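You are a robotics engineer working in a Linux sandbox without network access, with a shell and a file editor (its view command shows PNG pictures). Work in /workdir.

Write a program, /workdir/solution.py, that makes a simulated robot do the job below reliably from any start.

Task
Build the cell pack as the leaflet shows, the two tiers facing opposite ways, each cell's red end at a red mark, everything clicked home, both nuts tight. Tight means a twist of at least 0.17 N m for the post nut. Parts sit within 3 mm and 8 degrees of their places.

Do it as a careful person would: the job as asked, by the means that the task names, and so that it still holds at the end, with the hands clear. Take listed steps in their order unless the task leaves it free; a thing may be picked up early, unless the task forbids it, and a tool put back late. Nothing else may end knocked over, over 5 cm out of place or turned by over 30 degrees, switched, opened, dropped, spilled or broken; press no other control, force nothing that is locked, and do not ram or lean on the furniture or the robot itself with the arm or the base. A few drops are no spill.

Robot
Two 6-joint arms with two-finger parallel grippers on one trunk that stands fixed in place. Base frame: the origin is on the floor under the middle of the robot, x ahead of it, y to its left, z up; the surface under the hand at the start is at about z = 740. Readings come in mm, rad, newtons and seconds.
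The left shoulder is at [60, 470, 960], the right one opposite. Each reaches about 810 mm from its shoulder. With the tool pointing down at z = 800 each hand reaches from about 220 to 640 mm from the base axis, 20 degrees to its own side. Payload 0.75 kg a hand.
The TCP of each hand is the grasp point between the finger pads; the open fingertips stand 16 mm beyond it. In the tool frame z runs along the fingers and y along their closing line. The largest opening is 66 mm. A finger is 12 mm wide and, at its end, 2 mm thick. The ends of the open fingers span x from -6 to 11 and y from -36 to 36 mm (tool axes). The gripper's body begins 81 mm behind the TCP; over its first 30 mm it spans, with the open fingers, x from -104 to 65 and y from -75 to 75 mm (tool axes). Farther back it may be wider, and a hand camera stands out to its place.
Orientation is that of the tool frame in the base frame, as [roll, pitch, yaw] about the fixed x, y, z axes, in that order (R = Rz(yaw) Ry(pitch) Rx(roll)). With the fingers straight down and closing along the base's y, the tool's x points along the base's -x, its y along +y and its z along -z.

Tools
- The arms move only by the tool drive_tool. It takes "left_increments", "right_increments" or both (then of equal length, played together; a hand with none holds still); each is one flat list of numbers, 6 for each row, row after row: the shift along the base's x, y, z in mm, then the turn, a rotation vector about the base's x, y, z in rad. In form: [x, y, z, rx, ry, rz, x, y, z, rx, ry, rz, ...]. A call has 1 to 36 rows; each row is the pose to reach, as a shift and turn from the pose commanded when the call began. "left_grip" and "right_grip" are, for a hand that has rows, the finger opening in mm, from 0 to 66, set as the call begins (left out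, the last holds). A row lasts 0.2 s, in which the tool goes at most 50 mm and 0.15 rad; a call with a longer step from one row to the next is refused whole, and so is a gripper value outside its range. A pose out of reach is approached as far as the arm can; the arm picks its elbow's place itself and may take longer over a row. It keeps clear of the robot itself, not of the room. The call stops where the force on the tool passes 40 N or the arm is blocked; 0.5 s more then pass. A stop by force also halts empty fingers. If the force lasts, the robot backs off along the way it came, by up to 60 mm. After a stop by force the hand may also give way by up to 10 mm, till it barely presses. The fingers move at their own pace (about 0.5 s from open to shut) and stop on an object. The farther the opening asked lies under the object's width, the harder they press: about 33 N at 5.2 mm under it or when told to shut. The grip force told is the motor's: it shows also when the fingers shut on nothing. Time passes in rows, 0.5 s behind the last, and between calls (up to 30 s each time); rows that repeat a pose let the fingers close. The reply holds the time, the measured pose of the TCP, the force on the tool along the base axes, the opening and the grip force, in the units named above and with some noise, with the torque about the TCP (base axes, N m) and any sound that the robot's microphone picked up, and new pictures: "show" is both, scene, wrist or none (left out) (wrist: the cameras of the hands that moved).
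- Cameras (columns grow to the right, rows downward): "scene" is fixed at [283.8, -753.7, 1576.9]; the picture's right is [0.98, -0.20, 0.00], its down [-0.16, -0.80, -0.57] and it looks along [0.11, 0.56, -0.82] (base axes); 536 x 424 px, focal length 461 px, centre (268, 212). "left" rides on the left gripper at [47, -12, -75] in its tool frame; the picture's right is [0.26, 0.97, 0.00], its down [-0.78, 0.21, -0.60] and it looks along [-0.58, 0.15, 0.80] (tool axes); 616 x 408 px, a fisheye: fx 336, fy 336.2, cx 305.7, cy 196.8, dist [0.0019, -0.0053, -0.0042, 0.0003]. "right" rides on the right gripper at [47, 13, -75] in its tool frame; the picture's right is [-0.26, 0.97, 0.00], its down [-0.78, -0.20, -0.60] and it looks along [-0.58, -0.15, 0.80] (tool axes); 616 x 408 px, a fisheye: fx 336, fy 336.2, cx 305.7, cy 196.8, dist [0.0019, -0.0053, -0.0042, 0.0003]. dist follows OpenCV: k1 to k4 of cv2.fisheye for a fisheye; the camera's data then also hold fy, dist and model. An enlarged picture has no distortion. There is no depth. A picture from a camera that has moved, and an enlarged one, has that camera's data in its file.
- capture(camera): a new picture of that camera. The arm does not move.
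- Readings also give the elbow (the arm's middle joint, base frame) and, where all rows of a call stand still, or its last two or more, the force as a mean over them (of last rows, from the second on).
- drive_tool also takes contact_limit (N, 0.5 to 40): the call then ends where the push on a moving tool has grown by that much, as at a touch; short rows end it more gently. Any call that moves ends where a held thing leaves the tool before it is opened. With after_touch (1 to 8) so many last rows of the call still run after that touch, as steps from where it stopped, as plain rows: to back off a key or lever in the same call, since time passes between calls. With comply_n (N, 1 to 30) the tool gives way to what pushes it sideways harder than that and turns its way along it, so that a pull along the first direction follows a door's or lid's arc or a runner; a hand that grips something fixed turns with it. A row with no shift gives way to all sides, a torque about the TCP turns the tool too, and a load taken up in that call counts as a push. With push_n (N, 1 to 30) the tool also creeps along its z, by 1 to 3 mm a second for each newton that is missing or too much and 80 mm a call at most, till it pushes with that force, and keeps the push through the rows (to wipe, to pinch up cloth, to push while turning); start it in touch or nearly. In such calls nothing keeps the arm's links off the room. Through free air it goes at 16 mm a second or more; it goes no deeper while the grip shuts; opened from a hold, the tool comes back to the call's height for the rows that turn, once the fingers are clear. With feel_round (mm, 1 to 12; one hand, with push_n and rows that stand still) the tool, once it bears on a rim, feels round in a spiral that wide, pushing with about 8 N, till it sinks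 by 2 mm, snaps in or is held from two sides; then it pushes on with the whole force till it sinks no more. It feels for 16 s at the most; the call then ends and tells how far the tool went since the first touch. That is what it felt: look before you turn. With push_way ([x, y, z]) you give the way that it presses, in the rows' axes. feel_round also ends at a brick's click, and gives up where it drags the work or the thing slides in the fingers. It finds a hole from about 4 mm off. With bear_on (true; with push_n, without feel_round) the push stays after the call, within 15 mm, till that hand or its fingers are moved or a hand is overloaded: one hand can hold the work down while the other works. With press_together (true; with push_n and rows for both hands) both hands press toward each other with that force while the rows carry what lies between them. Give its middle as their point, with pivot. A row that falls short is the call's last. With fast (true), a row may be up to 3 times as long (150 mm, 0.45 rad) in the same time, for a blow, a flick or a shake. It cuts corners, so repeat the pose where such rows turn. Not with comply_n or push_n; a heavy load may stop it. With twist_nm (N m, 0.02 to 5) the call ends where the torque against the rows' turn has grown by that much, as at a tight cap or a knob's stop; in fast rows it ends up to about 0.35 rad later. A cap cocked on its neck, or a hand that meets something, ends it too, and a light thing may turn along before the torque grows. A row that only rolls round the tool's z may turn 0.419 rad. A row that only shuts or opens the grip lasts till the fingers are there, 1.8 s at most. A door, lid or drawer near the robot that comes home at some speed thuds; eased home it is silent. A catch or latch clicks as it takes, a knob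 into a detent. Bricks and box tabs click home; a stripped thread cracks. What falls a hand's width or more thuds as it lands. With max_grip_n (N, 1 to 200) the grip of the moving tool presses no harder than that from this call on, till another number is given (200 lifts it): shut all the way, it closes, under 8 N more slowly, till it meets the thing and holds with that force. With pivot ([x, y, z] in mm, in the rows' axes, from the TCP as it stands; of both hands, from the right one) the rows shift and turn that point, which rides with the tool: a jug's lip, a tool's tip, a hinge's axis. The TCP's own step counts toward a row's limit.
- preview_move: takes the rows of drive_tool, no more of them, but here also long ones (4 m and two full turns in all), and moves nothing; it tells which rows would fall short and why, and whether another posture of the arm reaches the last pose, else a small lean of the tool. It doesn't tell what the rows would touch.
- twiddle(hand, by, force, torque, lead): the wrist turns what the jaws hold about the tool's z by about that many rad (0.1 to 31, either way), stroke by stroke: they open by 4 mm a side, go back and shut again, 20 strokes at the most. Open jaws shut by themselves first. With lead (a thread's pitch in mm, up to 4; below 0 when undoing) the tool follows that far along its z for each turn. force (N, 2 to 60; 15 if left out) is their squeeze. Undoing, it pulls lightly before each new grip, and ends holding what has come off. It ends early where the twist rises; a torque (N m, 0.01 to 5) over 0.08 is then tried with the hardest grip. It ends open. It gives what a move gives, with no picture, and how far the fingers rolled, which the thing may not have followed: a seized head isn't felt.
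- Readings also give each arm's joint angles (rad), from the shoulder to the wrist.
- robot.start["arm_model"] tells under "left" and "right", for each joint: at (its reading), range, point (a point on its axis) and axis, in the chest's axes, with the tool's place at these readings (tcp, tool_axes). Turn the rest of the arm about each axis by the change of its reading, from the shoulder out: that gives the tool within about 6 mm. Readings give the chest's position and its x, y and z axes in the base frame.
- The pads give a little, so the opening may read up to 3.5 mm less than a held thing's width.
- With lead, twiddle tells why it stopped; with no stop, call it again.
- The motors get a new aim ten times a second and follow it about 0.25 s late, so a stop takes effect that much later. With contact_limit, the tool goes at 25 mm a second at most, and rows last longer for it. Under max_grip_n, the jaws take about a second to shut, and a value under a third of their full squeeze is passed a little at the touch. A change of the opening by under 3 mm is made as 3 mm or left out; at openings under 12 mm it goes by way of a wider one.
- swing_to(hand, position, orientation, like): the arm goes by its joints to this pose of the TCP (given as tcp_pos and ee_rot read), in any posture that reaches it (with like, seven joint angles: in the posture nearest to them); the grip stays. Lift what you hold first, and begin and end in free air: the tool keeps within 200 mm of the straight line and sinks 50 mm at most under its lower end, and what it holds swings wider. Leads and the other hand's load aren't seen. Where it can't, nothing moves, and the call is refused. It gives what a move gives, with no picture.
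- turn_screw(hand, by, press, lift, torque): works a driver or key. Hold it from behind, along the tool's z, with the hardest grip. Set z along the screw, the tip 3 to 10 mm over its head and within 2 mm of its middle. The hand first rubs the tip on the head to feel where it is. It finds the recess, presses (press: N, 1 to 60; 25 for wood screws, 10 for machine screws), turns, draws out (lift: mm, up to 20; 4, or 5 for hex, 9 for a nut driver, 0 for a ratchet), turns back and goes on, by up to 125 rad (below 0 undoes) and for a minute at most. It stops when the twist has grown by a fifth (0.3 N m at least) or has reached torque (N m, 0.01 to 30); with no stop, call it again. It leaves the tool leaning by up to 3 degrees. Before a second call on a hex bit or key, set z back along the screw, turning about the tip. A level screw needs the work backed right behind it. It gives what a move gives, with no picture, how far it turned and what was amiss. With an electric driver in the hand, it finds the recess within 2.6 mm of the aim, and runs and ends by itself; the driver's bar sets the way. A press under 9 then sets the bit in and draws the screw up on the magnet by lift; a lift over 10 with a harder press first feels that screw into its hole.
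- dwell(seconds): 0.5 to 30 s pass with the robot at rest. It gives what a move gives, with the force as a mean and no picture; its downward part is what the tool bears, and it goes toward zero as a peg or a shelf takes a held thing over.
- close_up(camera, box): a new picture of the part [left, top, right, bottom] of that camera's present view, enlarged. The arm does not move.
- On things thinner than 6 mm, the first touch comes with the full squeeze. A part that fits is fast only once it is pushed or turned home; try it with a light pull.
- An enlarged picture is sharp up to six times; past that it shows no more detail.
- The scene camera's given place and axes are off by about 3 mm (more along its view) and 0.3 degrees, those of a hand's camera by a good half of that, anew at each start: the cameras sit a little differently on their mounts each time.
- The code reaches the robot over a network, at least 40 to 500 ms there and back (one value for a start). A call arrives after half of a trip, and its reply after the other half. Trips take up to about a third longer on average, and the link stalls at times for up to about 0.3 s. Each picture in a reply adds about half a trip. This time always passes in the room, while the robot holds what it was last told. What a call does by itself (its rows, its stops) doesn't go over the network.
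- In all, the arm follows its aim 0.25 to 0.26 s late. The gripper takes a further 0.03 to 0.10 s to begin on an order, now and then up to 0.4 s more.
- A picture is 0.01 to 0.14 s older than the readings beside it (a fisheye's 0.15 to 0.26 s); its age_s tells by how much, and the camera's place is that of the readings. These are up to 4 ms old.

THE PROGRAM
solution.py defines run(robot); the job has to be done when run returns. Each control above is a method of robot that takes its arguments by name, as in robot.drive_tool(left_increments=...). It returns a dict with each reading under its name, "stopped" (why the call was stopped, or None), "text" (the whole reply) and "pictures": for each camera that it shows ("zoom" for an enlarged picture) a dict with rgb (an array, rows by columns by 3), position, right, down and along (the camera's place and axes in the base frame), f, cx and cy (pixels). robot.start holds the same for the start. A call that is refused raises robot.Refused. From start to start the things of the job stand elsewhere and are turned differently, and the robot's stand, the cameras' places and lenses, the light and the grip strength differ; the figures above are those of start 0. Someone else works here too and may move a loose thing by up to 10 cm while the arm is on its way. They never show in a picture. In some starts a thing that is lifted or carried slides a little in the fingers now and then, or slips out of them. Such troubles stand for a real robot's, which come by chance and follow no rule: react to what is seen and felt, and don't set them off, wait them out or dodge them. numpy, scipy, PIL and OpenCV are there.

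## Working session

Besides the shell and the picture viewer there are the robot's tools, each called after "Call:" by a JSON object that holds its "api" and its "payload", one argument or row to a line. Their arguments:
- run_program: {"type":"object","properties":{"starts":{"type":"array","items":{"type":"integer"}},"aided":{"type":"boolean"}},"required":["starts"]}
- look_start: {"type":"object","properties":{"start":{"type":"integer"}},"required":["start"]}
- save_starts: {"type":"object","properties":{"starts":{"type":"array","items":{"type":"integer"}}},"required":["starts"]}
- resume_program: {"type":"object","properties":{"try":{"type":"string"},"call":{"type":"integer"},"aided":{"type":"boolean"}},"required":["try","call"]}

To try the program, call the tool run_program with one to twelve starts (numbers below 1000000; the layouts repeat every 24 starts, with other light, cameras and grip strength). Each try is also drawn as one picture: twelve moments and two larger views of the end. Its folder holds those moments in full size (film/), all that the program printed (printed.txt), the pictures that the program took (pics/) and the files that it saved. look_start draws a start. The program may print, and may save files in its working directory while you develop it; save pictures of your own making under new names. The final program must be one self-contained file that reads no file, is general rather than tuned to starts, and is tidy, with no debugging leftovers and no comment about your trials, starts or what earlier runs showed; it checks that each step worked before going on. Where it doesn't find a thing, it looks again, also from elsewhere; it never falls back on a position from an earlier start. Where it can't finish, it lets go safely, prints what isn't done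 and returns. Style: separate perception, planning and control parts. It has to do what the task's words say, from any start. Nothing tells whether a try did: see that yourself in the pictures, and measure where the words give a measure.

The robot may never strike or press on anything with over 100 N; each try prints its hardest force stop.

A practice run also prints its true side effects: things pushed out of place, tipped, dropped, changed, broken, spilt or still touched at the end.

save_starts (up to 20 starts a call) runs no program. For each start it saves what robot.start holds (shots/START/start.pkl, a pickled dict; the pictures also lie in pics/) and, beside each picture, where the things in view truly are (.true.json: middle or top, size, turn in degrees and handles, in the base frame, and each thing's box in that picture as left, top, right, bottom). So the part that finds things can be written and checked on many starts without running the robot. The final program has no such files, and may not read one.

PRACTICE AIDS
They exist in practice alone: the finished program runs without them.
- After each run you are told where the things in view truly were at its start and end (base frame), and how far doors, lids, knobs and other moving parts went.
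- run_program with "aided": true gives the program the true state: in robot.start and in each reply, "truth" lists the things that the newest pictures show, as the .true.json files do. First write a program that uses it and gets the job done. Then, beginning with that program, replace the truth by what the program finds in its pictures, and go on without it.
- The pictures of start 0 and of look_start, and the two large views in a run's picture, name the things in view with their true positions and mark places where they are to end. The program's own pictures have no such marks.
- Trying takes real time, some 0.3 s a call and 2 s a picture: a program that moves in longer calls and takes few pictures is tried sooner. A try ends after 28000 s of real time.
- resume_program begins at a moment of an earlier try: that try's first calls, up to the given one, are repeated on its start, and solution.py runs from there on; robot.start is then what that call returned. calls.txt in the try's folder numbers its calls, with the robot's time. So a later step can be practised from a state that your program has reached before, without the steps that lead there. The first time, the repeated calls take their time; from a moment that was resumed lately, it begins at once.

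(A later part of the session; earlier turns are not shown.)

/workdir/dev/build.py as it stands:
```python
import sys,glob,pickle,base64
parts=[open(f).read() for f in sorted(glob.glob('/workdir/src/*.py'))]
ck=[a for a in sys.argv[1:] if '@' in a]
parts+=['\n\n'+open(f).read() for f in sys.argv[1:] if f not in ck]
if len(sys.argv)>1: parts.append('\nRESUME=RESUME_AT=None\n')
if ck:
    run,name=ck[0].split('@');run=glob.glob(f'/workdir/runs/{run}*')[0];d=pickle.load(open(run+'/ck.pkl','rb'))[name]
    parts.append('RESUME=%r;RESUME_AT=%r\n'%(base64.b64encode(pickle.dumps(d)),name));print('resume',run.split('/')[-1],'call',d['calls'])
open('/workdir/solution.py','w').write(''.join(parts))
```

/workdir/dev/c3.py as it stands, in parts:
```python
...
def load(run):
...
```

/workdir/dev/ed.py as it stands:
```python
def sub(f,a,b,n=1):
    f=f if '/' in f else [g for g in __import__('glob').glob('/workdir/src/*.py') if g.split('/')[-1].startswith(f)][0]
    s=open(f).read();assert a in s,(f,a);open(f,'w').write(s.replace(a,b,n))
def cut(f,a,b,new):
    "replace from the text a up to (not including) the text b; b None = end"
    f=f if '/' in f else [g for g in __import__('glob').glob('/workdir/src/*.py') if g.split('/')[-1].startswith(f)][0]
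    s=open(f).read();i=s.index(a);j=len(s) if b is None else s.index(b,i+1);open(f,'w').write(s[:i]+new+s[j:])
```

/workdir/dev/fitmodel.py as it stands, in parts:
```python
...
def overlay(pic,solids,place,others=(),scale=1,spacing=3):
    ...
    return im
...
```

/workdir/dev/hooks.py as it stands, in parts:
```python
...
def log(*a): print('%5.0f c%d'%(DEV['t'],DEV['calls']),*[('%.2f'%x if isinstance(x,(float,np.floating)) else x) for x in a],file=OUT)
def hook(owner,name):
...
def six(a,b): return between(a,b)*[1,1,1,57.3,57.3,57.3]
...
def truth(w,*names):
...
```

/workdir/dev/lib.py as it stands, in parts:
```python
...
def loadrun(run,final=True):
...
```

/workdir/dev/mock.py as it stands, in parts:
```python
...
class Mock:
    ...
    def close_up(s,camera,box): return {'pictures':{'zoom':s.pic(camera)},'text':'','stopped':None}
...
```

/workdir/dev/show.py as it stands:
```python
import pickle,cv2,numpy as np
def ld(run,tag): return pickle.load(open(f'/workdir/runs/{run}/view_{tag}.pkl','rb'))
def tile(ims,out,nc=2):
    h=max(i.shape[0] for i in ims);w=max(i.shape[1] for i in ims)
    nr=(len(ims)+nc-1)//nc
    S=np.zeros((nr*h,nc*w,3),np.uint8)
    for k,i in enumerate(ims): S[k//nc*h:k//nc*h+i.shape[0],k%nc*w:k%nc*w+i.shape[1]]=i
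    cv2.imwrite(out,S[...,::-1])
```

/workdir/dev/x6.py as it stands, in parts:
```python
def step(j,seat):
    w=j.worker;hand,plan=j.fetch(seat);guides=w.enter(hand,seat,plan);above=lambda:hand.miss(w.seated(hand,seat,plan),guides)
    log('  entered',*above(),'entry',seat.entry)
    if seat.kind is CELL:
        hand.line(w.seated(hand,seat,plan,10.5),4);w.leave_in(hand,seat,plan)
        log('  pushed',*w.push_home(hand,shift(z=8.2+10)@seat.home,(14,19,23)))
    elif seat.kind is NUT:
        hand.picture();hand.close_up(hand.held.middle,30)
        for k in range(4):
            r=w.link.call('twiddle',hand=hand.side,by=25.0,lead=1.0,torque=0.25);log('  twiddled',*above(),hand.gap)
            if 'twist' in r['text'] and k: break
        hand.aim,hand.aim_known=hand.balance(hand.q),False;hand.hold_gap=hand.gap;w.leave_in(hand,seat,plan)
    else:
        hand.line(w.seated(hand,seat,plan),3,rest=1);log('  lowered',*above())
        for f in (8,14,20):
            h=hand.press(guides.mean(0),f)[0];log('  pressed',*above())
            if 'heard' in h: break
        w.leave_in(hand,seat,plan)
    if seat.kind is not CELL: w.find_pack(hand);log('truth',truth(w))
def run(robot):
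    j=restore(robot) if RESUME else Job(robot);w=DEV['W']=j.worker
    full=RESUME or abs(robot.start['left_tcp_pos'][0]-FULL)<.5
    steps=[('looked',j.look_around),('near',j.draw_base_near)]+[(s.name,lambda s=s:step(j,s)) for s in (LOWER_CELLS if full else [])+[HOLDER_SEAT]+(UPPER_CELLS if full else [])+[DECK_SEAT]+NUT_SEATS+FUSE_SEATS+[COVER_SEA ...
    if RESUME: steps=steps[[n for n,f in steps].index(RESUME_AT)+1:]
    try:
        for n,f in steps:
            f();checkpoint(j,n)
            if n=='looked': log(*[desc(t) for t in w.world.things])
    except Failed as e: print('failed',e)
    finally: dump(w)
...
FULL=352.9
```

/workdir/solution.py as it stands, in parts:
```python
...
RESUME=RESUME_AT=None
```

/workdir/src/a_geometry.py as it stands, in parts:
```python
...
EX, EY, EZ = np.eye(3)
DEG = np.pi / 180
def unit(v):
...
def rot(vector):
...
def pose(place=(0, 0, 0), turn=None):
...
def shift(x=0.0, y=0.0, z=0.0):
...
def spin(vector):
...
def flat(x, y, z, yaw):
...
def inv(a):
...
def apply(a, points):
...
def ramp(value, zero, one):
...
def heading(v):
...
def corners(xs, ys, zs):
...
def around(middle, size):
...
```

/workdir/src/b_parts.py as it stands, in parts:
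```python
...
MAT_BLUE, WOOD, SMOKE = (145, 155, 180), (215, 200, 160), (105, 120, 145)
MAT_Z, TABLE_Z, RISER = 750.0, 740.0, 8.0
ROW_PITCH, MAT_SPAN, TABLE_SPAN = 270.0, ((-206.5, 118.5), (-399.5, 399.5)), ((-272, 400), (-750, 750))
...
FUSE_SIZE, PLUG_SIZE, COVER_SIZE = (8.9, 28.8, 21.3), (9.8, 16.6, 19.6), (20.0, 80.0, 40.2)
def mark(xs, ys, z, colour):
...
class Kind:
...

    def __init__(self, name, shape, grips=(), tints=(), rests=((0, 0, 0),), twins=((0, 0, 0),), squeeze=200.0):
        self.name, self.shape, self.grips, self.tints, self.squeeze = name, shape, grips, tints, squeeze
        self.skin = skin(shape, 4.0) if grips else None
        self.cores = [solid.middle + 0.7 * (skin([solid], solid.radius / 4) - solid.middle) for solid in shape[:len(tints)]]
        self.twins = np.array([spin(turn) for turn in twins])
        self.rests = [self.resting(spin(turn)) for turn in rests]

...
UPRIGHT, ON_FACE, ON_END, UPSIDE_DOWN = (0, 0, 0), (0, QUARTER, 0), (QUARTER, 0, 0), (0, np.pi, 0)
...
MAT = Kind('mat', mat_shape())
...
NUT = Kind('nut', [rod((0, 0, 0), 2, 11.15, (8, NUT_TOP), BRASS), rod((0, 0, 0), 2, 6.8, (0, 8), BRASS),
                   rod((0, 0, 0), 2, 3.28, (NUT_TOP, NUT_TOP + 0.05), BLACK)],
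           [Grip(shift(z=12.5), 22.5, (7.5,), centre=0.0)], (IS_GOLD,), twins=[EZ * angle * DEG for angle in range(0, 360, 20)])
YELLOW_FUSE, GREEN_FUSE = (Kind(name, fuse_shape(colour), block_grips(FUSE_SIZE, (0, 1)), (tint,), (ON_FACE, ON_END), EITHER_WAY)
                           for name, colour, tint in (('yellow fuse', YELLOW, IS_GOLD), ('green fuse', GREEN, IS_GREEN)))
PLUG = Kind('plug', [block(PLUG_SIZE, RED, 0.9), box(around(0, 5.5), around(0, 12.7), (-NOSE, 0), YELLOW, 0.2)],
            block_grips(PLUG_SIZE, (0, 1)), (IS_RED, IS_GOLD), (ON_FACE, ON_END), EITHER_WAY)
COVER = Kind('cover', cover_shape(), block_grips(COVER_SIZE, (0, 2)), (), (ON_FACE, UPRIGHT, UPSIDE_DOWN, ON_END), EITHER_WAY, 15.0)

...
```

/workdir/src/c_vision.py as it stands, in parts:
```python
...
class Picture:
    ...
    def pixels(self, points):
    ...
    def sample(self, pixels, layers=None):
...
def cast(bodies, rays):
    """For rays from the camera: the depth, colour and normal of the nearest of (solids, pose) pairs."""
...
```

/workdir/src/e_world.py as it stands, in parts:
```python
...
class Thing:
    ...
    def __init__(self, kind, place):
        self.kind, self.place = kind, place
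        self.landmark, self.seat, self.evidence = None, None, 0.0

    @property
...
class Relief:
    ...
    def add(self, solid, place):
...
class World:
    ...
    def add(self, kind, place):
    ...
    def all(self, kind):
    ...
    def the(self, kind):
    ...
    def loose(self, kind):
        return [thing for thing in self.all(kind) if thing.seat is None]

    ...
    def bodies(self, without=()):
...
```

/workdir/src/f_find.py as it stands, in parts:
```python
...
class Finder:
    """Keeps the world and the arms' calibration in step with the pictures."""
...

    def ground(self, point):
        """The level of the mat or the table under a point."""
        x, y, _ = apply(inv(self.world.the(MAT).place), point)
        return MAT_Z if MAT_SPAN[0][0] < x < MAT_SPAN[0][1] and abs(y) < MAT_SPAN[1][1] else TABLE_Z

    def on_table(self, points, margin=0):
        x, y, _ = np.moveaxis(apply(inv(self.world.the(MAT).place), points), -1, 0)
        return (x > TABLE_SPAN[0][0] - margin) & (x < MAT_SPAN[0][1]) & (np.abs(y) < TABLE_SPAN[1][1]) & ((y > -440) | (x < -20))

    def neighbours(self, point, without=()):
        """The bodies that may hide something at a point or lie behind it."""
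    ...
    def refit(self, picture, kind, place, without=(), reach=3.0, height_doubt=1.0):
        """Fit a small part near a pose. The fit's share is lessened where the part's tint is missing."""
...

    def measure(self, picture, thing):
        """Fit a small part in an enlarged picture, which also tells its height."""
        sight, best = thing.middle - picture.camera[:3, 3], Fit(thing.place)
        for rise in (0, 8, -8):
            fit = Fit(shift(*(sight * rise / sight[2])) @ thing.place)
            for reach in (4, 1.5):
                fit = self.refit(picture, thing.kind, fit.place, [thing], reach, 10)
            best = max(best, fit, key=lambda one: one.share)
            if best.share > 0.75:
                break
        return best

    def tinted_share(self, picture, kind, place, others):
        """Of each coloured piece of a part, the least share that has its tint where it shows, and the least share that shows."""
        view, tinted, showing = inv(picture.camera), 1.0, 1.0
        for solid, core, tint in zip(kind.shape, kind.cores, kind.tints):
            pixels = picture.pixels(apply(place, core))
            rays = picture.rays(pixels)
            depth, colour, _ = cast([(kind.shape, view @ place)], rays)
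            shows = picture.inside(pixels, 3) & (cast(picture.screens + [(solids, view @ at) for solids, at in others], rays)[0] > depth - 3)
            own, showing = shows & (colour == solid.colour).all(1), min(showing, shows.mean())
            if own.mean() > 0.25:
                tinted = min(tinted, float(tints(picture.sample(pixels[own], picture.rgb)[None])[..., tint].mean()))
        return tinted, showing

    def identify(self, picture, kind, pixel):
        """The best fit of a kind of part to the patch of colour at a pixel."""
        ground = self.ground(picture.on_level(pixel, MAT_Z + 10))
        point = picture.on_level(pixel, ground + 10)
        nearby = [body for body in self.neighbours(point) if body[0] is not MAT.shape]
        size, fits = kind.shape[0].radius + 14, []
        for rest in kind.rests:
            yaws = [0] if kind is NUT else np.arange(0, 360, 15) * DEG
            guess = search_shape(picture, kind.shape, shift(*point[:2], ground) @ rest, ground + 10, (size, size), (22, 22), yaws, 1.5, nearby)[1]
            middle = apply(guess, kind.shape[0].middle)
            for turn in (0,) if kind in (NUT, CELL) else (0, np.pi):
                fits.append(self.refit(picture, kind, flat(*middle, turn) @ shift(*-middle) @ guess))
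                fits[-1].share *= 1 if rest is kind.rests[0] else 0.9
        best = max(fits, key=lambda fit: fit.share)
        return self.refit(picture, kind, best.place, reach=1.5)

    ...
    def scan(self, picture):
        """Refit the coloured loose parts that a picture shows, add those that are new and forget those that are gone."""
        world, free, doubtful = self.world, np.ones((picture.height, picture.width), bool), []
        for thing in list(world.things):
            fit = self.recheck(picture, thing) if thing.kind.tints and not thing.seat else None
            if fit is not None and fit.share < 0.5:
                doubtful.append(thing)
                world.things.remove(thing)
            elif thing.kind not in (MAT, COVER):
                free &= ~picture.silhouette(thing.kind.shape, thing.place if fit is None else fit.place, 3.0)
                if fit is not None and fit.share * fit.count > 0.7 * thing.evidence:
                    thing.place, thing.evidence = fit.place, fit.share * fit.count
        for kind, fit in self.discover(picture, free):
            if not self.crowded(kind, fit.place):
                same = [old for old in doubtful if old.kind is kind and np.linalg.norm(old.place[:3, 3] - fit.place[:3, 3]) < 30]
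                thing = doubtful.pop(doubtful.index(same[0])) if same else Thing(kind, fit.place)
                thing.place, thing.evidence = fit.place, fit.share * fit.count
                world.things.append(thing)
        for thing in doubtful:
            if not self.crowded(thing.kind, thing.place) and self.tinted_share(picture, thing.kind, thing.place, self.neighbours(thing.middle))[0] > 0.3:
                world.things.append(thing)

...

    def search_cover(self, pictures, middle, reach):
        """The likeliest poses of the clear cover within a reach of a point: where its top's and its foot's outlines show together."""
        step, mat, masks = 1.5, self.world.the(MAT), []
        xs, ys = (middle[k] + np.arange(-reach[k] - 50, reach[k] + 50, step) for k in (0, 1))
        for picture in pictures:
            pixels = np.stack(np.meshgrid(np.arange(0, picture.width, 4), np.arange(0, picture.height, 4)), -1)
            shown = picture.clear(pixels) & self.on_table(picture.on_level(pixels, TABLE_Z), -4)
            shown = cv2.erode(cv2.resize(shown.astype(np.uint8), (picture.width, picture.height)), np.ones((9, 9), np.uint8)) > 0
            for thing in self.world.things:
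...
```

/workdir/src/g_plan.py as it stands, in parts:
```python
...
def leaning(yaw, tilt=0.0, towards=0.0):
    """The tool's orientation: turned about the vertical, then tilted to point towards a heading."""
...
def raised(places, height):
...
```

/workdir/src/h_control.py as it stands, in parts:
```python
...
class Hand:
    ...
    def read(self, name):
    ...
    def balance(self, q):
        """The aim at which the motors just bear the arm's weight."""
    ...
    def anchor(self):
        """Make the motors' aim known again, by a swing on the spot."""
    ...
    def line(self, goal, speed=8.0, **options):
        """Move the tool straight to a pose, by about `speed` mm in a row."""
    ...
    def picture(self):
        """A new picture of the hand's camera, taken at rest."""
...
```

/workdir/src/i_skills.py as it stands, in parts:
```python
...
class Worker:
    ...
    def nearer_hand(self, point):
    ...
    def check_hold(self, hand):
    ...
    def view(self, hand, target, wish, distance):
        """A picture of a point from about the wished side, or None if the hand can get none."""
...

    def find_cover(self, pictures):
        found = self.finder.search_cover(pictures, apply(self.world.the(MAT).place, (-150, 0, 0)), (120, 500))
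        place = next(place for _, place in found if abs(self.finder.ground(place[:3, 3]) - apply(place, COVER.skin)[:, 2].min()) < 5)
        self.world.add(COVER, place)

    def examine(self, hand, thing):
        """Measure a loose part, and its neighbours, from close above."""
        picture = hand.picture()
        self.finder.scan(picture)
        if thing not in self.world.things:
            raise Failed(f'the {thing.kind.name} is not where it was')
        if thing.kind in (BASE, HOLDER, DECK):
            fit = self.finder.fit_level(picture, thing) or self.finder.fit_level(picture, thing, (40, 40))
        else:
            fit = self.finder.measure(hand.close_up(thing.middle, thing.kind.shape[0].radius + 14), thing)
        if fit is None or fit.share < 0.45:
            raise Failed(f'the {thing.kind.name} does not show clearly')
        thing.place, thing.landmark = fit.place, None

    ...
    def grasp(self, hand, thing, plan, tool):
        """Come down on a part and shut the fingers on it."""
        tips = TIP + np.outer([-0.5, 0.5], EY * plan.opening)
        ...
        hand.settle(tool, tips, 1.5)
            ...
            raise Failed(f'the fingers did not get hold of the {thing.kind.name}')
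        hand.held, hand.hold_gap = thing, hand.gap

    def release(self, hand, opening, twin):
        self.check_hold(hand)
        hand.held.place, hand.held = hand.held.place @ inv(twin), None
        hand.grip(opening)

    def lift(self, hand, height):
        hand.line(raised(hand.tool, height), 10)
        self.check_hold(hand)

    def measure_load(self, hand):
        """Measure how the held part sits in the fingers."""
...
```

```bash
cd /workdir; cat > /tmp/e.py <<'E'
exec(open('/workdir/dev/ed.py').read())
cut('f',"    def measure(self","    def tinted_share",'''    def measure(self, picture, thing):
        """Fit a small part in an enlarged picture, which also tells its height and how it leans."""
        def fitted(place):
            return self.refit(picture, kind, self.refit(picture, kind, place, [thing], 4, 10).place, [thing], 1.5, 10)

        def variants(place, steps):
            middle = apply(place, kind.shape[0].middle)
            return [shift(*middle + step[:3]) @ spin(step[3:]) @ shift(*-middle) @ place for step in steps]

        def best_of(places):
            return max(map(fitted, places), key=lambda fit: fit.share)

        kind, sight = thing.kind, thing.middle - picture.camera[:3, 3]
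        steps = np.vstack([np.r_[sight * 8 / sight[2], 0, 0, 0], np.eye(6)[3:] * 0.45])
        best = fitted(thing.place)
        for _ in range(3):
            if kind in (YELLOW_FUSE, GREEN_FUSE):
                best = best_of([best.place] + variants(best.place, [np.r_[0, 0, 0, np.pi * best.place[:3, 0]]]))
            if best.share > 0.8:
                break
            before, best = best, best_of([best.place] + variants(best.place, np.vstack([steps, -steps])))
            if best.share < before.share + 0.03:
                break
        return best

''')
E
python3 /tmp/e.py
cat > dev/u5.py <<'E'
exec(open('/workdir/dev/lib.py').read());import time
ims=[]
for r in ('019_start5','019_start2','019_start13','019_start9'):
    A,pics,W=loadrun(r);F=Finder(W,list(A.values()))
    for kind in (GREEN_FUSE,PLUG,NUT):
        t=W.the(kind);out=[];t0=time.time()
        for k,p in enumerate([p for p in pics if getattr(p,'of',None)==kind.name]):
            f=F.measure(p,t);m=apply(f.place,kind.shape[0].middle);out.append('%.2f %s %s'%(f.share,(m-t.middle).round(0),f.place[:3,2].round(1)))
            if kind is GREEN_FUSE and r in('019_start5','019_start9'): ims.append(cv2.resize(overlay(p,kind.shape,f.place,spacing=7),(360,360),interpolation=cv2.INTER_AREA))
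        print(r,kind.name,'%.1fs'%(time.time()-t0),*out,sep='\n   ' if kind is GREEN_FUSE else ' | ')
tile(ims,'v/a.png',5)
E
python3 dev/u5.py
```

```text
019_start5
   green fuse
   1.7s
   0.87 [-1.  0.  2.] [-0.3  0.9  0.1]
   0.98 [-1.  0.  6.] [-0.3  0.9  0. ]
   0.78 [-1.  1.  7.] [-0.3  0.9  0.1]
   0.80 [-1.  1.  7.] [-0.3  0.9  0. ]
   0.97 [-1.  1.  8.] [-0.3  0.9  0.1]
019_start5 | plug | 0.3s | 0.96 [ 0. -1. -1.] [ 1.   0.2 -0. ] | 0.99 [ 1. -1. -1.] [1.  0.2 0. ] | 0.98 [ 1.  0. -0.] [1.  0.2 0. ] | 1.00 [ 1. -0. -0.] [1.  0.2 0. ] | 0.97 [ 0. -0.  1.] [1.  0.2 0. ]
019_start5 | nut | 3.4s | 0.67 [-0. -0.  0.] [0. 0. 1.] | 0.79 [ 0. -0. -1.] [0. 0. 1.] | 0.83 [ 0. -0.  0.] [-0.  0.  1.] | 0.74 [ 0. -1.  1.] [0. 0. 1.] | 0.77 [-0.  0.  0.] [-0.  0.  1.]
019_start2
   green fuse
   0.8s
   0.97 [ 0.  1. -1.] [0.3 0.9 0. ]
   0.97 [-0.  0. -1.] [ 0.3  1.  -0. ]
   0.84 [ 0.  1. -0.] [ 0.3  0.9 -0. ]
   0.86 [-0.  1. -0.] [ 0.3  0.9 -0. ]
   0.87 [ 0.  0. -0.] [ 0.3  0.9 -0. ]
019_start2 | plug | 0.3s | 0.98 [-0.  0. -1.] [-0.1 -1.   0. ] | 0.85 [ 0.  1. -0.] [-0.1 -1.  -0. ] | 1.00 [-0. -1.  1.] [-0.1 -1.   0. ] | 0.99 [ 0. -0. -0.] [-0.1 -1.   0. ] | 0.96 [-0.  0. -0.] [-0.1 -1.   0. ]
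019_start2 | nut | 3.8s | 0.62 [-0. -3.  2.] [-0.2  0.1  1. ] | 0.77 [-1. -3. -1.] [-0.  0.  1.] | 0.77 [-1. -3.  0.] [-0.  0.  1.] | 0.63 [-0. -3.  2.] [-0.1 -0.   1. ] | 0.50 [-1. -3.  0.] [-0.  0.  1.]
019_start13
   green fuse
   1.2s
   0.99 [-1.  0. -2.] [-0.5 -0.9 -0. ]
   1.00 [-4. -5. -9.] [-0.5 -0.9  0. ]
   1.00 [-1.  0. -1.] [-0.5 -0.9  0. ]
   0.95 [-1.  0. -2.] [-0.5 -0.9  0. ]
   0.99 [-1.  0. -1.] [-0.5 -0.9  0. ]
019_start13 | plug | 1.2s | 0.97 [-2. -0. -2.] [0.7 0.7 0. ] | 0.92 [-1. -1. -0.] [0.8 0.7 0. ] | 0.98 [-2. -1.  1.] [ 0.8  0.7 -0. ] | 0.79 [-2. -1. -0.] [0.8 0.7 0. ] | 0.85 [-2. -1.  2.] [ 0.8  0.7 -0. ]
019_start13 | nut | 3.3s | 0.58 [ 1. -3.  1.] [-0.2  0.1  1. ] | 0.66 [ 1. -2. -1.] [-0. -0.  1.] | 0.73 [ 0. -3. -1.] [0. 0. 1.] | 0.62 [ 1. -4.  1.] [-0.  0.  1.] | 0.45 [ 0. -2.  0.] [-0.  0.  1.]
019_start9
   green fuse
   6.1s
   0.66 [-4. -5. 13.] [-0.1  1.  -0.1]
   0.39 [-2.  1. -4.] [0.  1.  0.1]
   0.05 [-3. -2.  4.] [0.2 0.8 0.5]
   0.37 [ -3. -10.   0.] [ 0.1 -0.9  0.4]
   0.21 [-10.  -1.  15.] [-0.1 -0.9  0.3]
019_start9 | plug | 0.3s | 0.92 [1. 1. 0.] [-0.9 -0.4  0.1] | 0.84 [ 1.  1. -0.] [-0.9 -0.4  0. ] | 0.98 [ 1.  0. -0.] [-0.9 -0.4  0. ] | 0.99 [ 1. -0.  0.] [-0.9 -0.4  0. ] | 0.98 [-0.  0.  0.] [-0.9 -0.4  0. ]
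019_start9 | nut | 3.1s | 0.56 [-0.  2. -0.] [ 0. -0.  1.] | 0.66 [ 0.  1. -2.] [-0.  0.  1.] | 0.78 [-0.  1. -2.] [-0.  0.  1.] | 0.74 [ 0.  1. -2.] [0. 0. 1.] | 0.40 [-1.  1. -1.] [ 0. -0.  1.]
```

View /workdir/v/a.png

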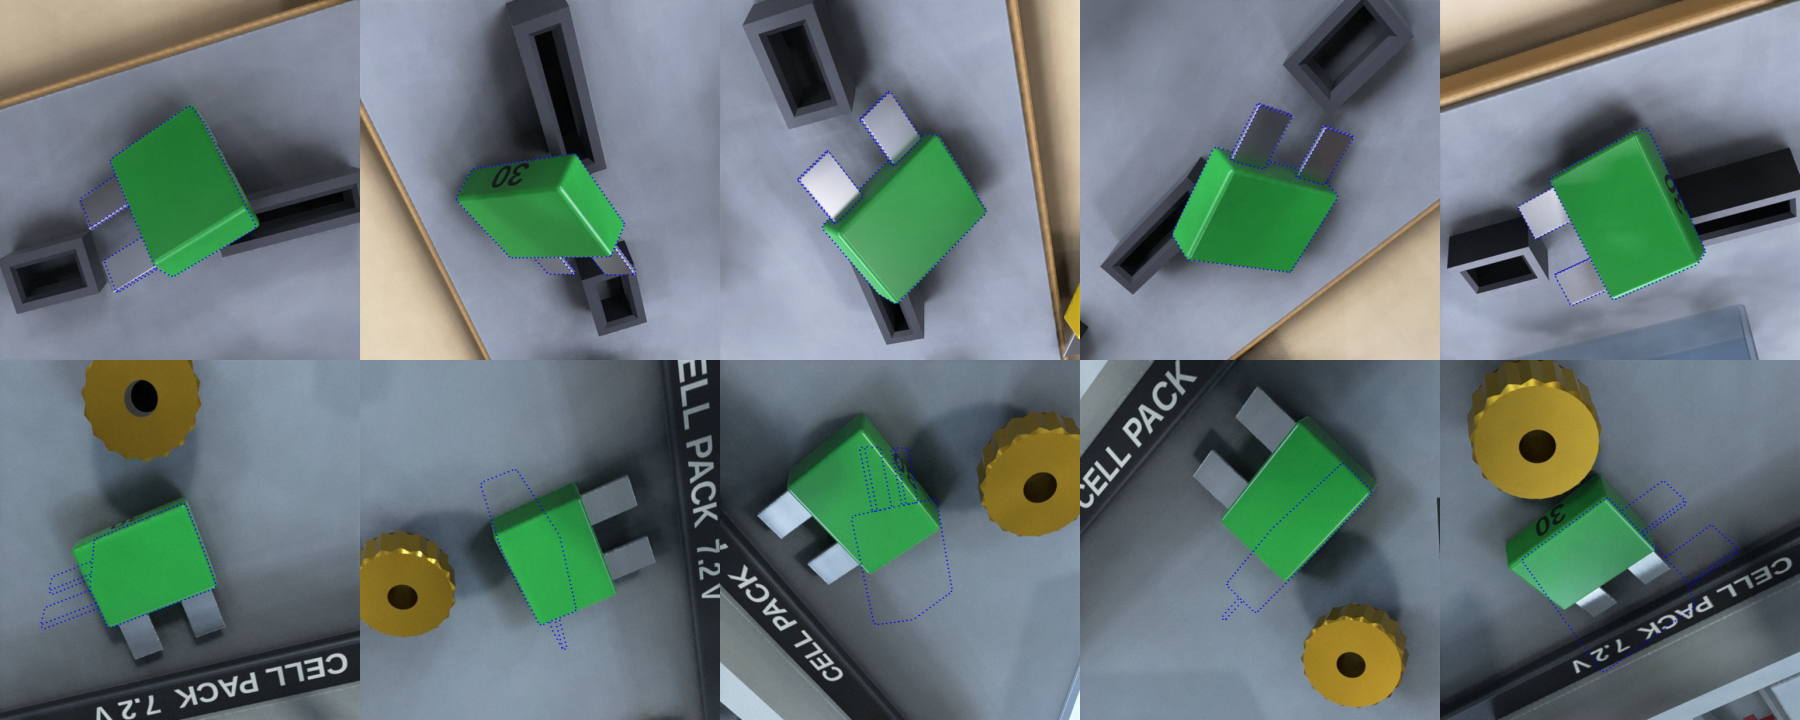

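```bash
cd /workdir; cat > /tmp/e.py <<'E'
exec(open('/workdir/dev/ed.py').read())
cut('f',"    def measure(self","    def tinted_share",'''    def measure(self, picture, thing):
        """Fit a small part in an enlarged picture, which also tells its height and how it leans."""
        def fitted(place):
            for reach in (4, 1.5):
                fit = self.refit(picture, kind, self.grounded(picture, kind, place), [thing], reach, 4)
                place = fit.place
            return fit

        def variants(place, steps):
            middle = apply(place, kind.shape[0].middle)
            return [shift(*middle + step[:3]) @ spin(step[3:]) @ shift(*-middle) @ place for step in steps]

        def best_of(places):
            return max(map(fitted, places), key=lambda fit: fit.share)

        kind, sight = thing.kind, thing.middle - picture.camera[:3, 3]
        steps = np.vstack([np.r_[sight * 8 / sight[2], 0, 0, 0], np.eye(6)[3:] * 0.45])
        best, convincing = fitted(thing.place), 0.55 if kind is NUT else 0.8
        if best.share < convincing and kind.tints:
            best = best_of([best.place, self.identify(picture, kind, picture.pixels(thing.middle), [thing]).place])
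        for _ in range(3):
            if kind in (YELLOW_FUSE, GREEN_FUSE):
                best = best_of([best.place] + variants(best.place, [np.r_[0, 0, 0, np.pi * best.place[:3, 0]]]))
            if best.share > convincing:
                break
            before, best = best, best_of([best.place] + variants(best.place, np.vstack([steps, -steps])))
            if best.share < before.share + 0.03:
                break
        return best

    def grounded(self, picture, kind, place):
        """A pose moved along the line of sight till the part neither floats nor lies under the ground."""
        points, sight = apply(place, kind.skin), place[:3, 3] - picture.camera[:3, 3]
        above = (points[:, 2] - self.ground(points)).min()
        return shift(*sight * (np.clip(above, -2, 4) - above) / sight[2]) @ place

''')
cut('f',"    def ground(self","    def on_table",'''    def ground(self, points):
        """The level of the mat or the table under points."""
        x, y, _ = np.moveaxis(apply(inv(self.world.the(MAT).place), points), -1, 0)
        return np.where((MAT_SPAN[0][0] < x) & (x < MAT_SPAN[0][1]) & (np.abs(y) < MAT_SPAN[1][1]), MAT_Z, TABLE_Z)[()]

''')
sub('f',"def identify(self, picture, kind, pixel):","def identify(self, picture, kind, pixel, without=()):")
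sub('f',"for body in self.neighbours(point) if","for body in self.neighbours(point, without) if")
sub('f',"flat(*middle, turn) @ shift(*-middle) @ guess))","flat(*middle, turn) @ shift(*-middle) @ guess, without))")
sub('f',"return self.refit(picture, kind, best.place, reach=1.5)","return self.refit(picture, kind, best.place, without, 1.5)")
E
python3 /tmp/e.py; python3 dev/u5.py | tr -d '\n' | sed 's/019_/\n/g; s/  */ /g'
```

```text
start5 green fuse 4.8s 0.89 [-1. 1. 6.] [-0.3 0.9 0. ] 0.43 [-1. 8. 16.] [-0.8 0.5 0.2] 0.78 [-1. 1. 7.] [-0.3 0.9 0.1] 0.81 [-1. 1. 7.] [-0.3 0.9 0. ] 0.97 [-1. 1. 8.] [-0.3 0.9 0.1]
start5 | plug | 0.4s | 0.96 [ 0. -1. -1.] [ 1. 0.2 -0. ] | 0.99 [ 1. -1. -1.] [1. 0.2 0. ] | 0.98 [ 1. 0. -0.] [1. 0.2 0. ] | 1.00 [ 1. -0. -0.] [1. 0.2 0. ] | 0.97 [ 0. -0. 1.] [1. 0.2 0. ]
start5 | nut | 0.3s | 0.64 [-0. 0. 1.] [ 0. -0. 1.] | 0.74 [ 0. -0. -1.] [-0. 0. 1.] | 0.79 [ 0. -0. -0.] [-0. -0. 1.] | 0.72 [ 0. -1. 1.] [0. 0. 1.] | 0.75 [-0. 0. 0.] [-0. 0. 1.]
start2 green fuse 0.9s 0.97 [ 0. 1. -1.] [0.3 0.9 0. ] 0.97 [-0. 0. -1.] [ 0.3 1. -0. ] 0.84 [ 0. 1. -0.] [ 0.3 0.9 -0. ] 0.86 [-0. 1. -0.] [ 0.3 0.9 -0. ] 0.87 [ 0. 0. -0.] [ 0.3 0.9 -0. ]
start2 | plug | 0.3s | 0.97 [-0. 0. -1.] [-0.1 -1. 0. ] | 0.85 [ 0. 1. -0.] [-0.1 -1. -0. ] | 1.00 [-0. -1. 1.] [-0.1 -1. 0. ] | 0.99 [ 0. -0. -0.] [-0.1 -1. 0. ] | 0.96 [-0. 0. -0.] [-0.1 -1. 0. ]
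start2 | nut | 1.1s | 0.55 [-1. -2. 1.] [0. 0. 1.] | 0.70 [-1. -3. -0.] [-0. 0. 1.] | 0.73 [-1. -3. 0.] [-0. 0. 1.] | 0.61 [-0. -3. 1.] [-0. 0. 1.] | 0.50 [-1. -3. 0.] [-0. 0. 1.]
start13 green fuse 1.9s 0.99 [-1. 0. -2.] [-0.5 -0.9 -0. ] 0.77 [-1. -0. -2.] [-0.5 -0.9 -0. ] 1.00 [-1. 0. -1.] [-0.5 -0.9 0. ] 0.95 [-1. 0. -2.] [-0.5 -0.9 0. ] 0.99 [-1. 0. -1.] [-0.5 -0.9 0. ]
start13 | plug | 1.9s | 0.97 [-2. -0. -2.] [0.7 0.7 0. ] | 0.92 [-1. -1. -0.] [0.8 0.7 0. ] | 0.98 [-2. -1. 1.] [ 0.8 0.7 -0. ] | 0.79 [-2. -1. -0.] [0.8 0.7 0. ] | 0.85 [-2. -1. 2.] [ 0.8 0.7 -0. ]
start13 | nut | 1.8s | 0.63 [ 1. -3. 2.] [-0.2 0.1 1. ] | 0.64 [ 1. -2. -1.] [-0. -0. 1.] | 0.72 [ 0. -3. -1.] [0. 0. 1.] | 0.58 [ 1. -4. 1.] [-0. -0. 1.] | 0.43 [-0. -2. 0.] [-0. 0. 1.]
start9 green fuse 4.0s 0.64 [-4. -5. 13.] [ 0.1 -1. 0.1] 0.98 [ 3. -10. -12.] [-1. -0.1 -0. ] 0.91 [ 3. -10. -13.] [-1. -0.1 -0. ] 0.93 [ 3. -10. -12.] [-1. -0.1 0. ] 0.94 [ 4. -10. -13.] [-1. -0.1 -0. ]
start9 | plug | 0.3s | 0.92 [1. 1. 0.] [-0.9 -0.4 0.1] | 0.84 [ 1. 1. -0.] [-0.9 -0.4 0. ] | 0.98 [ 1. 0. -0.] [-0.9 -0.4 0. ] | 0.99 [ 1. -0. 0.] [-0.9 -0.4 0. ] | 0.98 [-0. 0. 0.] [-0.9 -0.4 0. ]
start9 | nut | 1.1s | 0.56 [-0. 2. 0.] [ 0. -0. 1.] | 0.64 [ 0. 1. -2.] [-0. 0. 1.] | 0.78 [-0. 1. -2.] [-0. 0. 1.] | 0.72 [ 0. 1. -2.] [-0. 0. 1.] | 0.40 [-1. 1. -1.] [ 0. -0. 1.]
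```

```bash
cd /workdir; cat > /tmp/e.py <<'E'
exec(open('/workdir/dev/ed.py').read())
sub('f',"    def search_cover(self",'''    def open_side(self, picture, cover):
        """Light through the cover's open side crosses one wall only. Returns how much bluer it is through its top than through its foot."""
        view, (width, length, height) = inv(picture.camera), COVER_SIZE
        pixels = corners(np.arange(0, picture.width, 4), np.arange(0, picture.height, 4), [0])[:, :2]
        rays, rgb = picture.rays(pixels), picture.sample(pixels, cv2.blur(picture.rgb, (5, 5))) + 1.0
        behind = cast(picture.screens + [(solids, view @ at) for solids, at in self.world.bodies([cover])], rays)[1]

        def through(solids):
            return np.isfinite(cast([(solids, view @ cover.place)], rays)[0])

        def face(z, inset):
            return through([mark(around(0, width - inset), around(0, length - inset), z, SMOKE)])

        blue = np.full(len(pixels), np.nan)
        for ground in (MAT_BLUE, WOOD):
            over = (behind == ground).all(1)
            if (over & ~through(COVER.shape)).sum() > 100:
                tint = np.log(rgb[:, 2] / rgb[:, 0])
                blue[over] = tint[over] - np.median(tint[over & ~through(COVER.shape)])
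        foot, top = (blue[face(z, 6) & ~face(height - z, 0) & np.isfinite(blue)] for z in (0, height))
        squarely = abs(unit(cover.middle - picture.camera[:3, 3]) @ cover.place[:3, 2])
        return ramp(squarely, 0.25, 0.5) * (np.quantile(top, 0.75) - np.quantile(foot, 0.75)) if min(len(foot), len(top)) > 40 else 0.0

    def search_cover(self''')
sub('f',"if thing.kind.tints and not thing.seat else None","if thing.kind.tints and thing.loose else None")
sub('e',"        self.landmark, self.seat, self.evidence = None, None, 0.0\n","""        self.landmark, self.seat, self.held, self.evidence = None, None, False, 0.0

    @property
    def loose(self):
        return not (self.seat or self.held)
""")
sub('e',"if thing.seat is None]","if thing.loose]")
sub('i',"hand.held, hand.hold_gap = thing, hand.gap","hand.held, hand.hold_gap, thing.held = thing, hand.gap, True")
sub('i',"hand.held.place, hand.held = hand.held.place @ inv(twin), None","hand.held.place, hand.held.held, hand.held = hand.held.place @ inv(twin), False, None")
cut('i',"    def find_cover","    def examine",'''    def close_looks(self, thing, headings):
        """Yield an enlarged picture of a small part from each heading from which it is clearly made out, and update its pose."""
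        hand = self.nearer_hand(thing.middle)
        for towards in headings:
            if self.view(hand, thing.middle, leaning(towards, 14 * DEG, towards), 140) is not None:
                picture = hand.close_up(thing.middle, thing.kind.shape[0].radius + 18)
                fit = self.finder.measure(picture, thing)
                if fit.share > thing.kind.convincing:
                    thing.place = fit.place
                    yield picture

    def inspect_cover(self, cover):
        """Look at the cover from several sides to tell which is the open one. Returns whether it is there."""
        across, votes = heading(cover.place[:, 0 if abs(cover.place[2, 2]) > 0.7 else 2]), []
        for picture in self.close_looks(cover, across + np.array([0, 180, 35, -145, -35, 145]) * DEG):
            votes.append(self.finder.open_side(picture, cover))
            if len(votes) > 1 and abs(sum(votes)) > 0.1:
                break
        if sum(votes) < 0:
            cover.place = cover.place @ pose(EZ * COVER_SIZE[2], rot(UPSIDE_DOWN))
        return bool(votes)

    def find_cover(self, pictures):
        found = self.finder.search_cover(pictures, apply(self.world.the(MAT).place, (-150, 0, 0)), (120, 500))
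        for place in [place for _, place in found if abs(self.finder.ground(place[:3, 3]) - apply(place, COVER.skin)[:, 2].min()) < 5][:3]:
            if self.inspect_cover(self.world.add(COVER, place)):
                return
            self.world.things.pop()

''')
sub('f',"best, convincing = fitted(thing.place), 0.55 if kind is NUT else 0.8\n        if best.share < convincing and kind.tints:","best = fitted(thing.place)\n        if best.share < kind.convincing + 0.1 and kind.tints:")
sub('f',"if best.share > convincing:","if best.share > kind.convincing + 0.1:")
sub('b',"twins=((0, 0, 0),), squeeze=200.0):\n        self.name, self.shape, self.grips, self.tints, self.squeeze = name, shape, grips, tints, squeeze","twins=((0, 0, 0),), squeeze=200.0, convincing=0.7):\n        self.name, self.shape, self.grips, self.tints, self.squeeze, self.convincing = name, shape, grips, tints, squeeze, convincing")
sub('b',"for angle in range(0, 360, 20)])","for angle in range(0, 360, 20)], convincing=0.45)")
sub('b',"EITHER_WAY, 15.0)","EITHER_WAY, 15.0, 0.6)")
sub('i',"""        hand.line(raised(hand.tool, height), 10)
        self.check_hold(hand)
""","""        hand.line(raised(hand.tool, height), 10)
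        self.check_hold(hand)
        hand.anchor()
""")
s=open('/workdir/dev/hooks.py').read()
s+='''@hook(Finder,'open_side')
def _(old,*a): r=old(*a);log('  open side',r);return r
@hook(Finder,'measure')
def _(old,self,p,t): f=old(self,p,t);log('  measure',t.kind.name,f.share,f.count,six(t.place,f.place));return f
'''
open('/workdir/dev/hooks.py','w').write(s)
sub('/workdir/dev/x6.py',"full=RESUME or abs(robot.start['left_tcp_pos'][0]-FULL)<.5","full=False")
sub('/workdir/dev/x6.py',"hand.aim,hand.aim_known=hand.balance(hand.q),False;hand.hold_gap","log('truth',truth(w));hand.aim,hand.aim_known=hand.balance(hand.q),False;hand.hold_gap")
E
python3 /tmp/e.py
cat > dev/u4.py <<'E'
exec(open('/workdir/dev/lib.py').read())
PL=pickle.load(open('dev/cov.pkl','rb'))
for r,pl in zip(('019_start5','019_start2','019_start13','019_start9'),PL):
    A,pics,W=loadrun(r);t=W.the(COVER);t.place=pl;F=Finder(W,list(A.values()));out=[]
    for p in [p for p in pics if getattr(p,'of',None)=='cover']:
        fit=F.measure(p,t);t.place=fit.place;out+=[fit.share,F.open_side(p,t)]
    print(r,np.array(out).reshape(-1,2).T)
E
python3 dev/u4.py; python3 dev/build.py dev/hooks.py dev/x6.py; python3 dev/mock.py 2>&1 | tail -3
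```

```text
019_start5 [[0.94 0.99 0.9  0.88 0.95]
 [0.1  0.05 0.1  0.06 0.03]]
019_start2 [[0.87 0.71 0.98 0.89 0.9 ]
 [0.   0.03 0.04 0.07 0.  ]]
019_start13 [[ 0.89  0.88  0.93  0.88  0.98]
 [ 0.    0.    0.    0.   -0.12]]
019_start9 [[ 0.8   0.74  0.76  0.71  0.8 ]
 [-0.    0.01 -0.01 -0.   -0.01]]
failed the fuse deck is not to be seen
mock ok 13 27.299999999999997
```

Call:
{"api": "run_program", "payload": {
  "starts": [5,13,0,9],
  "aided": true
}}

```text
start 5: the program ran to its end; ended at 359 s after 151 calls; force stops 0; side effects: pack holder is still touched; picture: runs/020_start5/film.png
truly, at the start (base frame, mm): pack base middle [528.0, -57.0, 782.0], turned -89.0 degrees; upper cell holder middle [526.0, 213.0, 761.0], turned 91.0 degrees; fuse deck middle [536.0, -327.0, 767.0], turned -89.0 degrees; lithium cell middle [378.0, 115.0, 759.0], turned -89.0 degrees; lithium cell middle [452.0, 124.0, 759.0], turned 172.0 degrees; lithium cell middle [377.0, 191.0, 759.0], turned 91.0 degrees; lithium cell middle [376.0, 229.0, 759.0], turned -89.0 degrees; lithium cell middle [389.0, 398.0, 749.0], turned 90.0 degrees; lithium cell middle [375.0, 305.0, 759.0], turned 91.0 degrees; lithium cell middle [326.0, -215.0, 759.0], turned -123.0 degrees; lithium cell middle [385.0, -272.0, 759.0], turned -89.0 degrees; lithium cell middle [309.0, -331.0, 755.0], turned -119.0 degrees; lithium cell middle [261.0, -362.0, 749.0], turned -35.0 degrees; lithium cell middle [387.0, -386.0, 759.0], turned 91.0 degrees; lithium cell middle [459.0, -416.0, 759.0], turned 157.0 degrees; post nut middle [352.0, -112.0, 758.0], turned -77.0 degrees
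truly, at the end (base frame, mm): pack base middle [441.0, -27.0, 782.0], turned -88.0 degrees; upper cell holder middle [443.0, -26.0, 840.0], turned 92.0 degrees; fuse deck middle [536.0, -327.0, 767.0], turned -89.0 degrees; lithium cell middle [378.0, 115.0, 759.0], turned -89.0 degrees; lithium cell middle [436.0, 252.0, 759.0], turned 0.0 degrees; lithium cell middle [377.0, 191.0, 759.0], turned 91.0 degrees; lithium cell middle [376.0, 229.0, 759.0], turned -89.0 degrees; lithium cell middle [389.0, 398.0, 749.0], turned 90.0 degrees; lithium cell middle [375.0, 305.0, 759.0], turned 91.0 degrees; lithium cell middle [325.0, -215.0, 759.0], turned -123.0 degrees; lithium cell middle [385.0, -272.0, 759.0], turned -89.0 degrees; lithium cell middle [304.0, -340.0, 755.0], turned -9.0 degrees; lithium cell middle [261.0, -362.0, 749.0], turned -35.0 degrees; lithium cell middle [387.0, -386.0, 759.0], turned 91.0 degrees; lithium cell middle [459.0, -416.0, 759.0], turned 157.0 degrees; post nut middle [352.0, -112.0, 758.0], turned -77.0 degrees
failed the pack does not show clearly

start 13: the program ran to its end; ended at 301 s after 135 calls; force stops 0; side effects: none; picture: runs/020_start13/film.png
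truly, at the start (base frame, mm): pack base middle [576.0, -111.0, 782.0], turned -90.0 degrees; upper cell holder middle [578.0, 159.0, 761.0], turned 90.0 degrees; fuse deck middle [580.0, -381.0, 767.0], turned -90.0 degrees; lithium cell middle [333.0, 74.0, 749.0], turned -15.0 degrees; lithium cell middle [445.0, 65.0, 760.0], turned -103.0 degrees; lithium cell middle [428.0, 139.0, 759.0], turned 90.0 degrees; lithium cell middle [402.0, 177.0, 759.0], turned -89.0 degrees; lithium cell middle [428.0, 215.0, 759.0], turned 90.0 degrees; lithium cell middle [384.0, 397.0, 749.0], turned 117.0 degrees; lithium cell middle [430.0, -287.0, 759.0], turned 90.0 degrees; lithium cell middle [447.0, -325.0, 759.0], turned -86.0 degrees; lithium cell middle [430.0, -363.0, 759.0], turned -90.0 degrees; lithium cell middle [335.0, -356.0, 749.0], turned 3.0 degrees; lithium cell middle [329.0, -448.0, 749.0], turned -60.0 degrees; lithium cell middle [490.0, -431.0, 759.0], turned 6.0 degrees; post nut middle [335.0, -193.0, 748.0], turned 132.0 degrees
truly, at the end (base frame, mm): pack base middle [576.0, -111.0, 782.0], turned -90.0 degrees; upper cell holder middle [582.0, 164.0, 761.0], turned 93.0 degrees; fuse deck middle [580.0, -381.0, 767.0], turned -90.0 degrees; lithium cell middle [333.0, 74.0, 749.0], turned -15.0 degrees; lithium cell middle [349.0, -11.0, 749.0], turned -180.0 degrees; lithium cell middle [435.0, 319.0, 749.0], turned 90.0 degrees; lithium cell middle [402.0, 177.0, 759.0], turned -89.0 degrees; lithium cell middle [428.0, 215.0, 759.0], turned 90.0 degrees; lithium cell middle [384.0, 397.0, 749.0], turned 117.0 degrees; lithium cell middle [430.0, -287.0, 759.0], turned 90.0 degrees; lithium cell middle [447.0, -325.0, 759.0], turned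 -86.0 degrees; lithium cell middle [430.0, -363.0, 759.0], turned -90.0 degrees; lithium cell middle [335.0, -356.0, 749.0], turned 3.0 degrees; lithium cell middle [329.0, -448.0, 749.0], turned -60.0 degrees; lithium cell middle [490.0, -431.0, 759.0], turned 6.0 degrees; post nut middle [335.0, -193.0, 748.0], turned 132.0 degrees
failed the upper holder slipped

start 0: the program ran to its end; ended at 416 s after 168 calls; force stops 0; side effects: pack holder is still touched; picture: runs/020_start0/film.png
truly, at the start (base frame, mm): pack base middle [520.0, -122.0, 782.0], turned -91.0 degrees; upper cell holder middle [527.0, 148.0, 761.0], turned 89.0 degrees; fuse deck middle [519.0, -392.0, 767.0], turned -91.0 degrees; lithium cell middle [333.0, 23.0, 759.0], turned 10.0 degrees; lithium cell middle [442.0, 91.0, 759.0], turned 15.0 degrees; lithium cell middle [377.0, 131.0, 759.0], turned 89.0 degrees; lithium cell middle [266.0, 127.0, 749.0], turned 0.0 degrees; lithium cell middle [334.0, 272.0, 759.0], turned 149.0 degrees; lithium cell middle [427.0, 278.0, 759.0], turned -144.0 degrees; lithium cell middle [308.0, -295.0, 759.0], turned -87.0 degrees; lithium cell middle [370.0, -332.0, 759.0], turned -91.0 degrees; lithium cell middle [255.0, -393.0, 749.0], turned 32.0 degrees; lithium cell middle [369.0, -408.0, 759.0], turned -91.0 degrees; lithium cell middle [441.0, -463.0, 759.0], turned 166.0 degrees; lithium cell middle [291.0, -506.0, 749.0], turned 177.0 degrees; post nut middle [401.0, -210.0, 758.0], turned 174.0 degrees
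truly, at the end (base frame, mm): pack base middle [481.0, 3.0, 782.0], turned -90.0 degrees; upper cell holder middle [483.0, 3.0, 837.0], turned 89.0 degrees; fuse deck middle [519.0, -392.0, 767.0], turned -91.0 degrees; lithium cell middle [333.0, 23.0, 759.0], turned 10.0 degrees; lithium cell middle [447.0, 192.0, 759.0], turned -1.0 degrees; lithium cell middle [377.0, 131.0, 759.0], turned 89.0 degrees; lithium cell middle [266.0, 127.0, 749.0], turned 0.0 degrees; lithium cell middle [334.0, 272.0, 759.0], turned 149.0 degrees; lithium cell middle [427.0, 278.0, 759.0], turned -144.0 degrees; lithium cell middle [308.0, -295.0, 759.0], turned -87.0 degrees; lithium cell middle [370.0, -332.0, 759.0], turned -91.0 degrees; lithium cell middle [255.0, -393.0, 749.0], turned 32.0 degrees; lithium cell middle [369.0, -408.0, 759.0], turned -91.0 degrees; lithium cell middle [441.0, -463.0, 759.0], turned 166.0 degrees; lithium cell middle [291.0, -506.0, 749.0], turned 177.0 degrees; post nut middle [401.0, -210.0, 758.0], turned 174.0 degrees
failed the pack does not show clearly

start 9: the program ran to its end; ended at 383 s after 154 calls; force stops 0; side effects: pack holder is still touched; picture: runs/020_start9/film.png
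truly, at the start (base frame, mm): pack base middle [528.0, -42.0, 782.0], turned -89.0 degrees; upper cell holder middle [526.0, 228.0, 761.0], turned 91.0 degrees; fuse deck middle [535.0, -312.0, 767.0], turned -89.0 degrees; lithium cell middle [381.0, 95.0, 759.0], turned -132.0 degrees; lithium cell middle [377.0, 169.0, 759.0], turned -89.0 degrees; lithium cell middle [262.0, 222.0, 749.0], turned 132.0 degrees; lithium cell middle [316.0, 274.0, 759.0], turned -57.0 degrees; lithium cell middle [319.0, 414.0, 749.0], turned -89.0 degrees; lithium cell middle [408.0, 303.0, 759.0], turned 91.0 degrees; lithium cell middle [384.0, -219.0, 759.0], turned 91.0 degrees; lithium cell middle [384.0, -257.0, 759.0], turned -89.0 degrees; lithium cell middle [385.0, -295.0, 759.0], turned -89.0 degrees; lithium cell middle [386.0, -333.0, 759.0], turned -89.0 degrees; lithium cell middle [386.0, -371.0, 759.0], turned 91.0 degrees; lithium cell middle [449.0, -440.0, 759.0], turned 162.0 degrees; post nut middle [409.0, -63.0, 758.0], turned -30.0 degrees
truly, at the end (base frame, mm): pack base middle [488.0, 8.0, 782.0], turned -88.0 degrees; upper cell holder middle [490.0, 8.0, 846.0], turned 91.0 degrees; fuse deck middle [535.0, -312.0, 767.0], turned -89.0 degrees; lithium cell middle [381.0, 95.0, 759.0], turned -132.0 degrees; lithium cell middle [377.0, 169.0, 759.0], turned -89.0 degrees; lithium cell middle [262.0, 222.0, 749.0], turned 132.0 degrees; lithium cell middle [316.0, 274.0, 759.0], turned -57.0 degrees; lithium cell middle [319.0, 414.0, 749.0], turned -89.0 degrees; lithium cell middle [408.0, 303.0, 759.0], turned 91.0 degrees; lithium cell middle [384.0, -219.0, 759.0], turned 91.0 degrees; lithium cell middle [384.0, -257.0, 759.0], turned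 -89.0 degrees; lithium cell middle [385.0, -295.0, 759.0], turned -89.0 degrees; lithium cell middle [386.0, -333.0, 759.0], turned -89.0 degrees; lithium cell middle [386.0, -371.0, 759.0], turned 91.0 degrees; lithium cell middle [449.0, -440.0, 759.0], turned 162.0 degrees; post nut middle [409.0, -63.0, 758.0], turned -30.0 degrees
failed the pack does not show clearly
```

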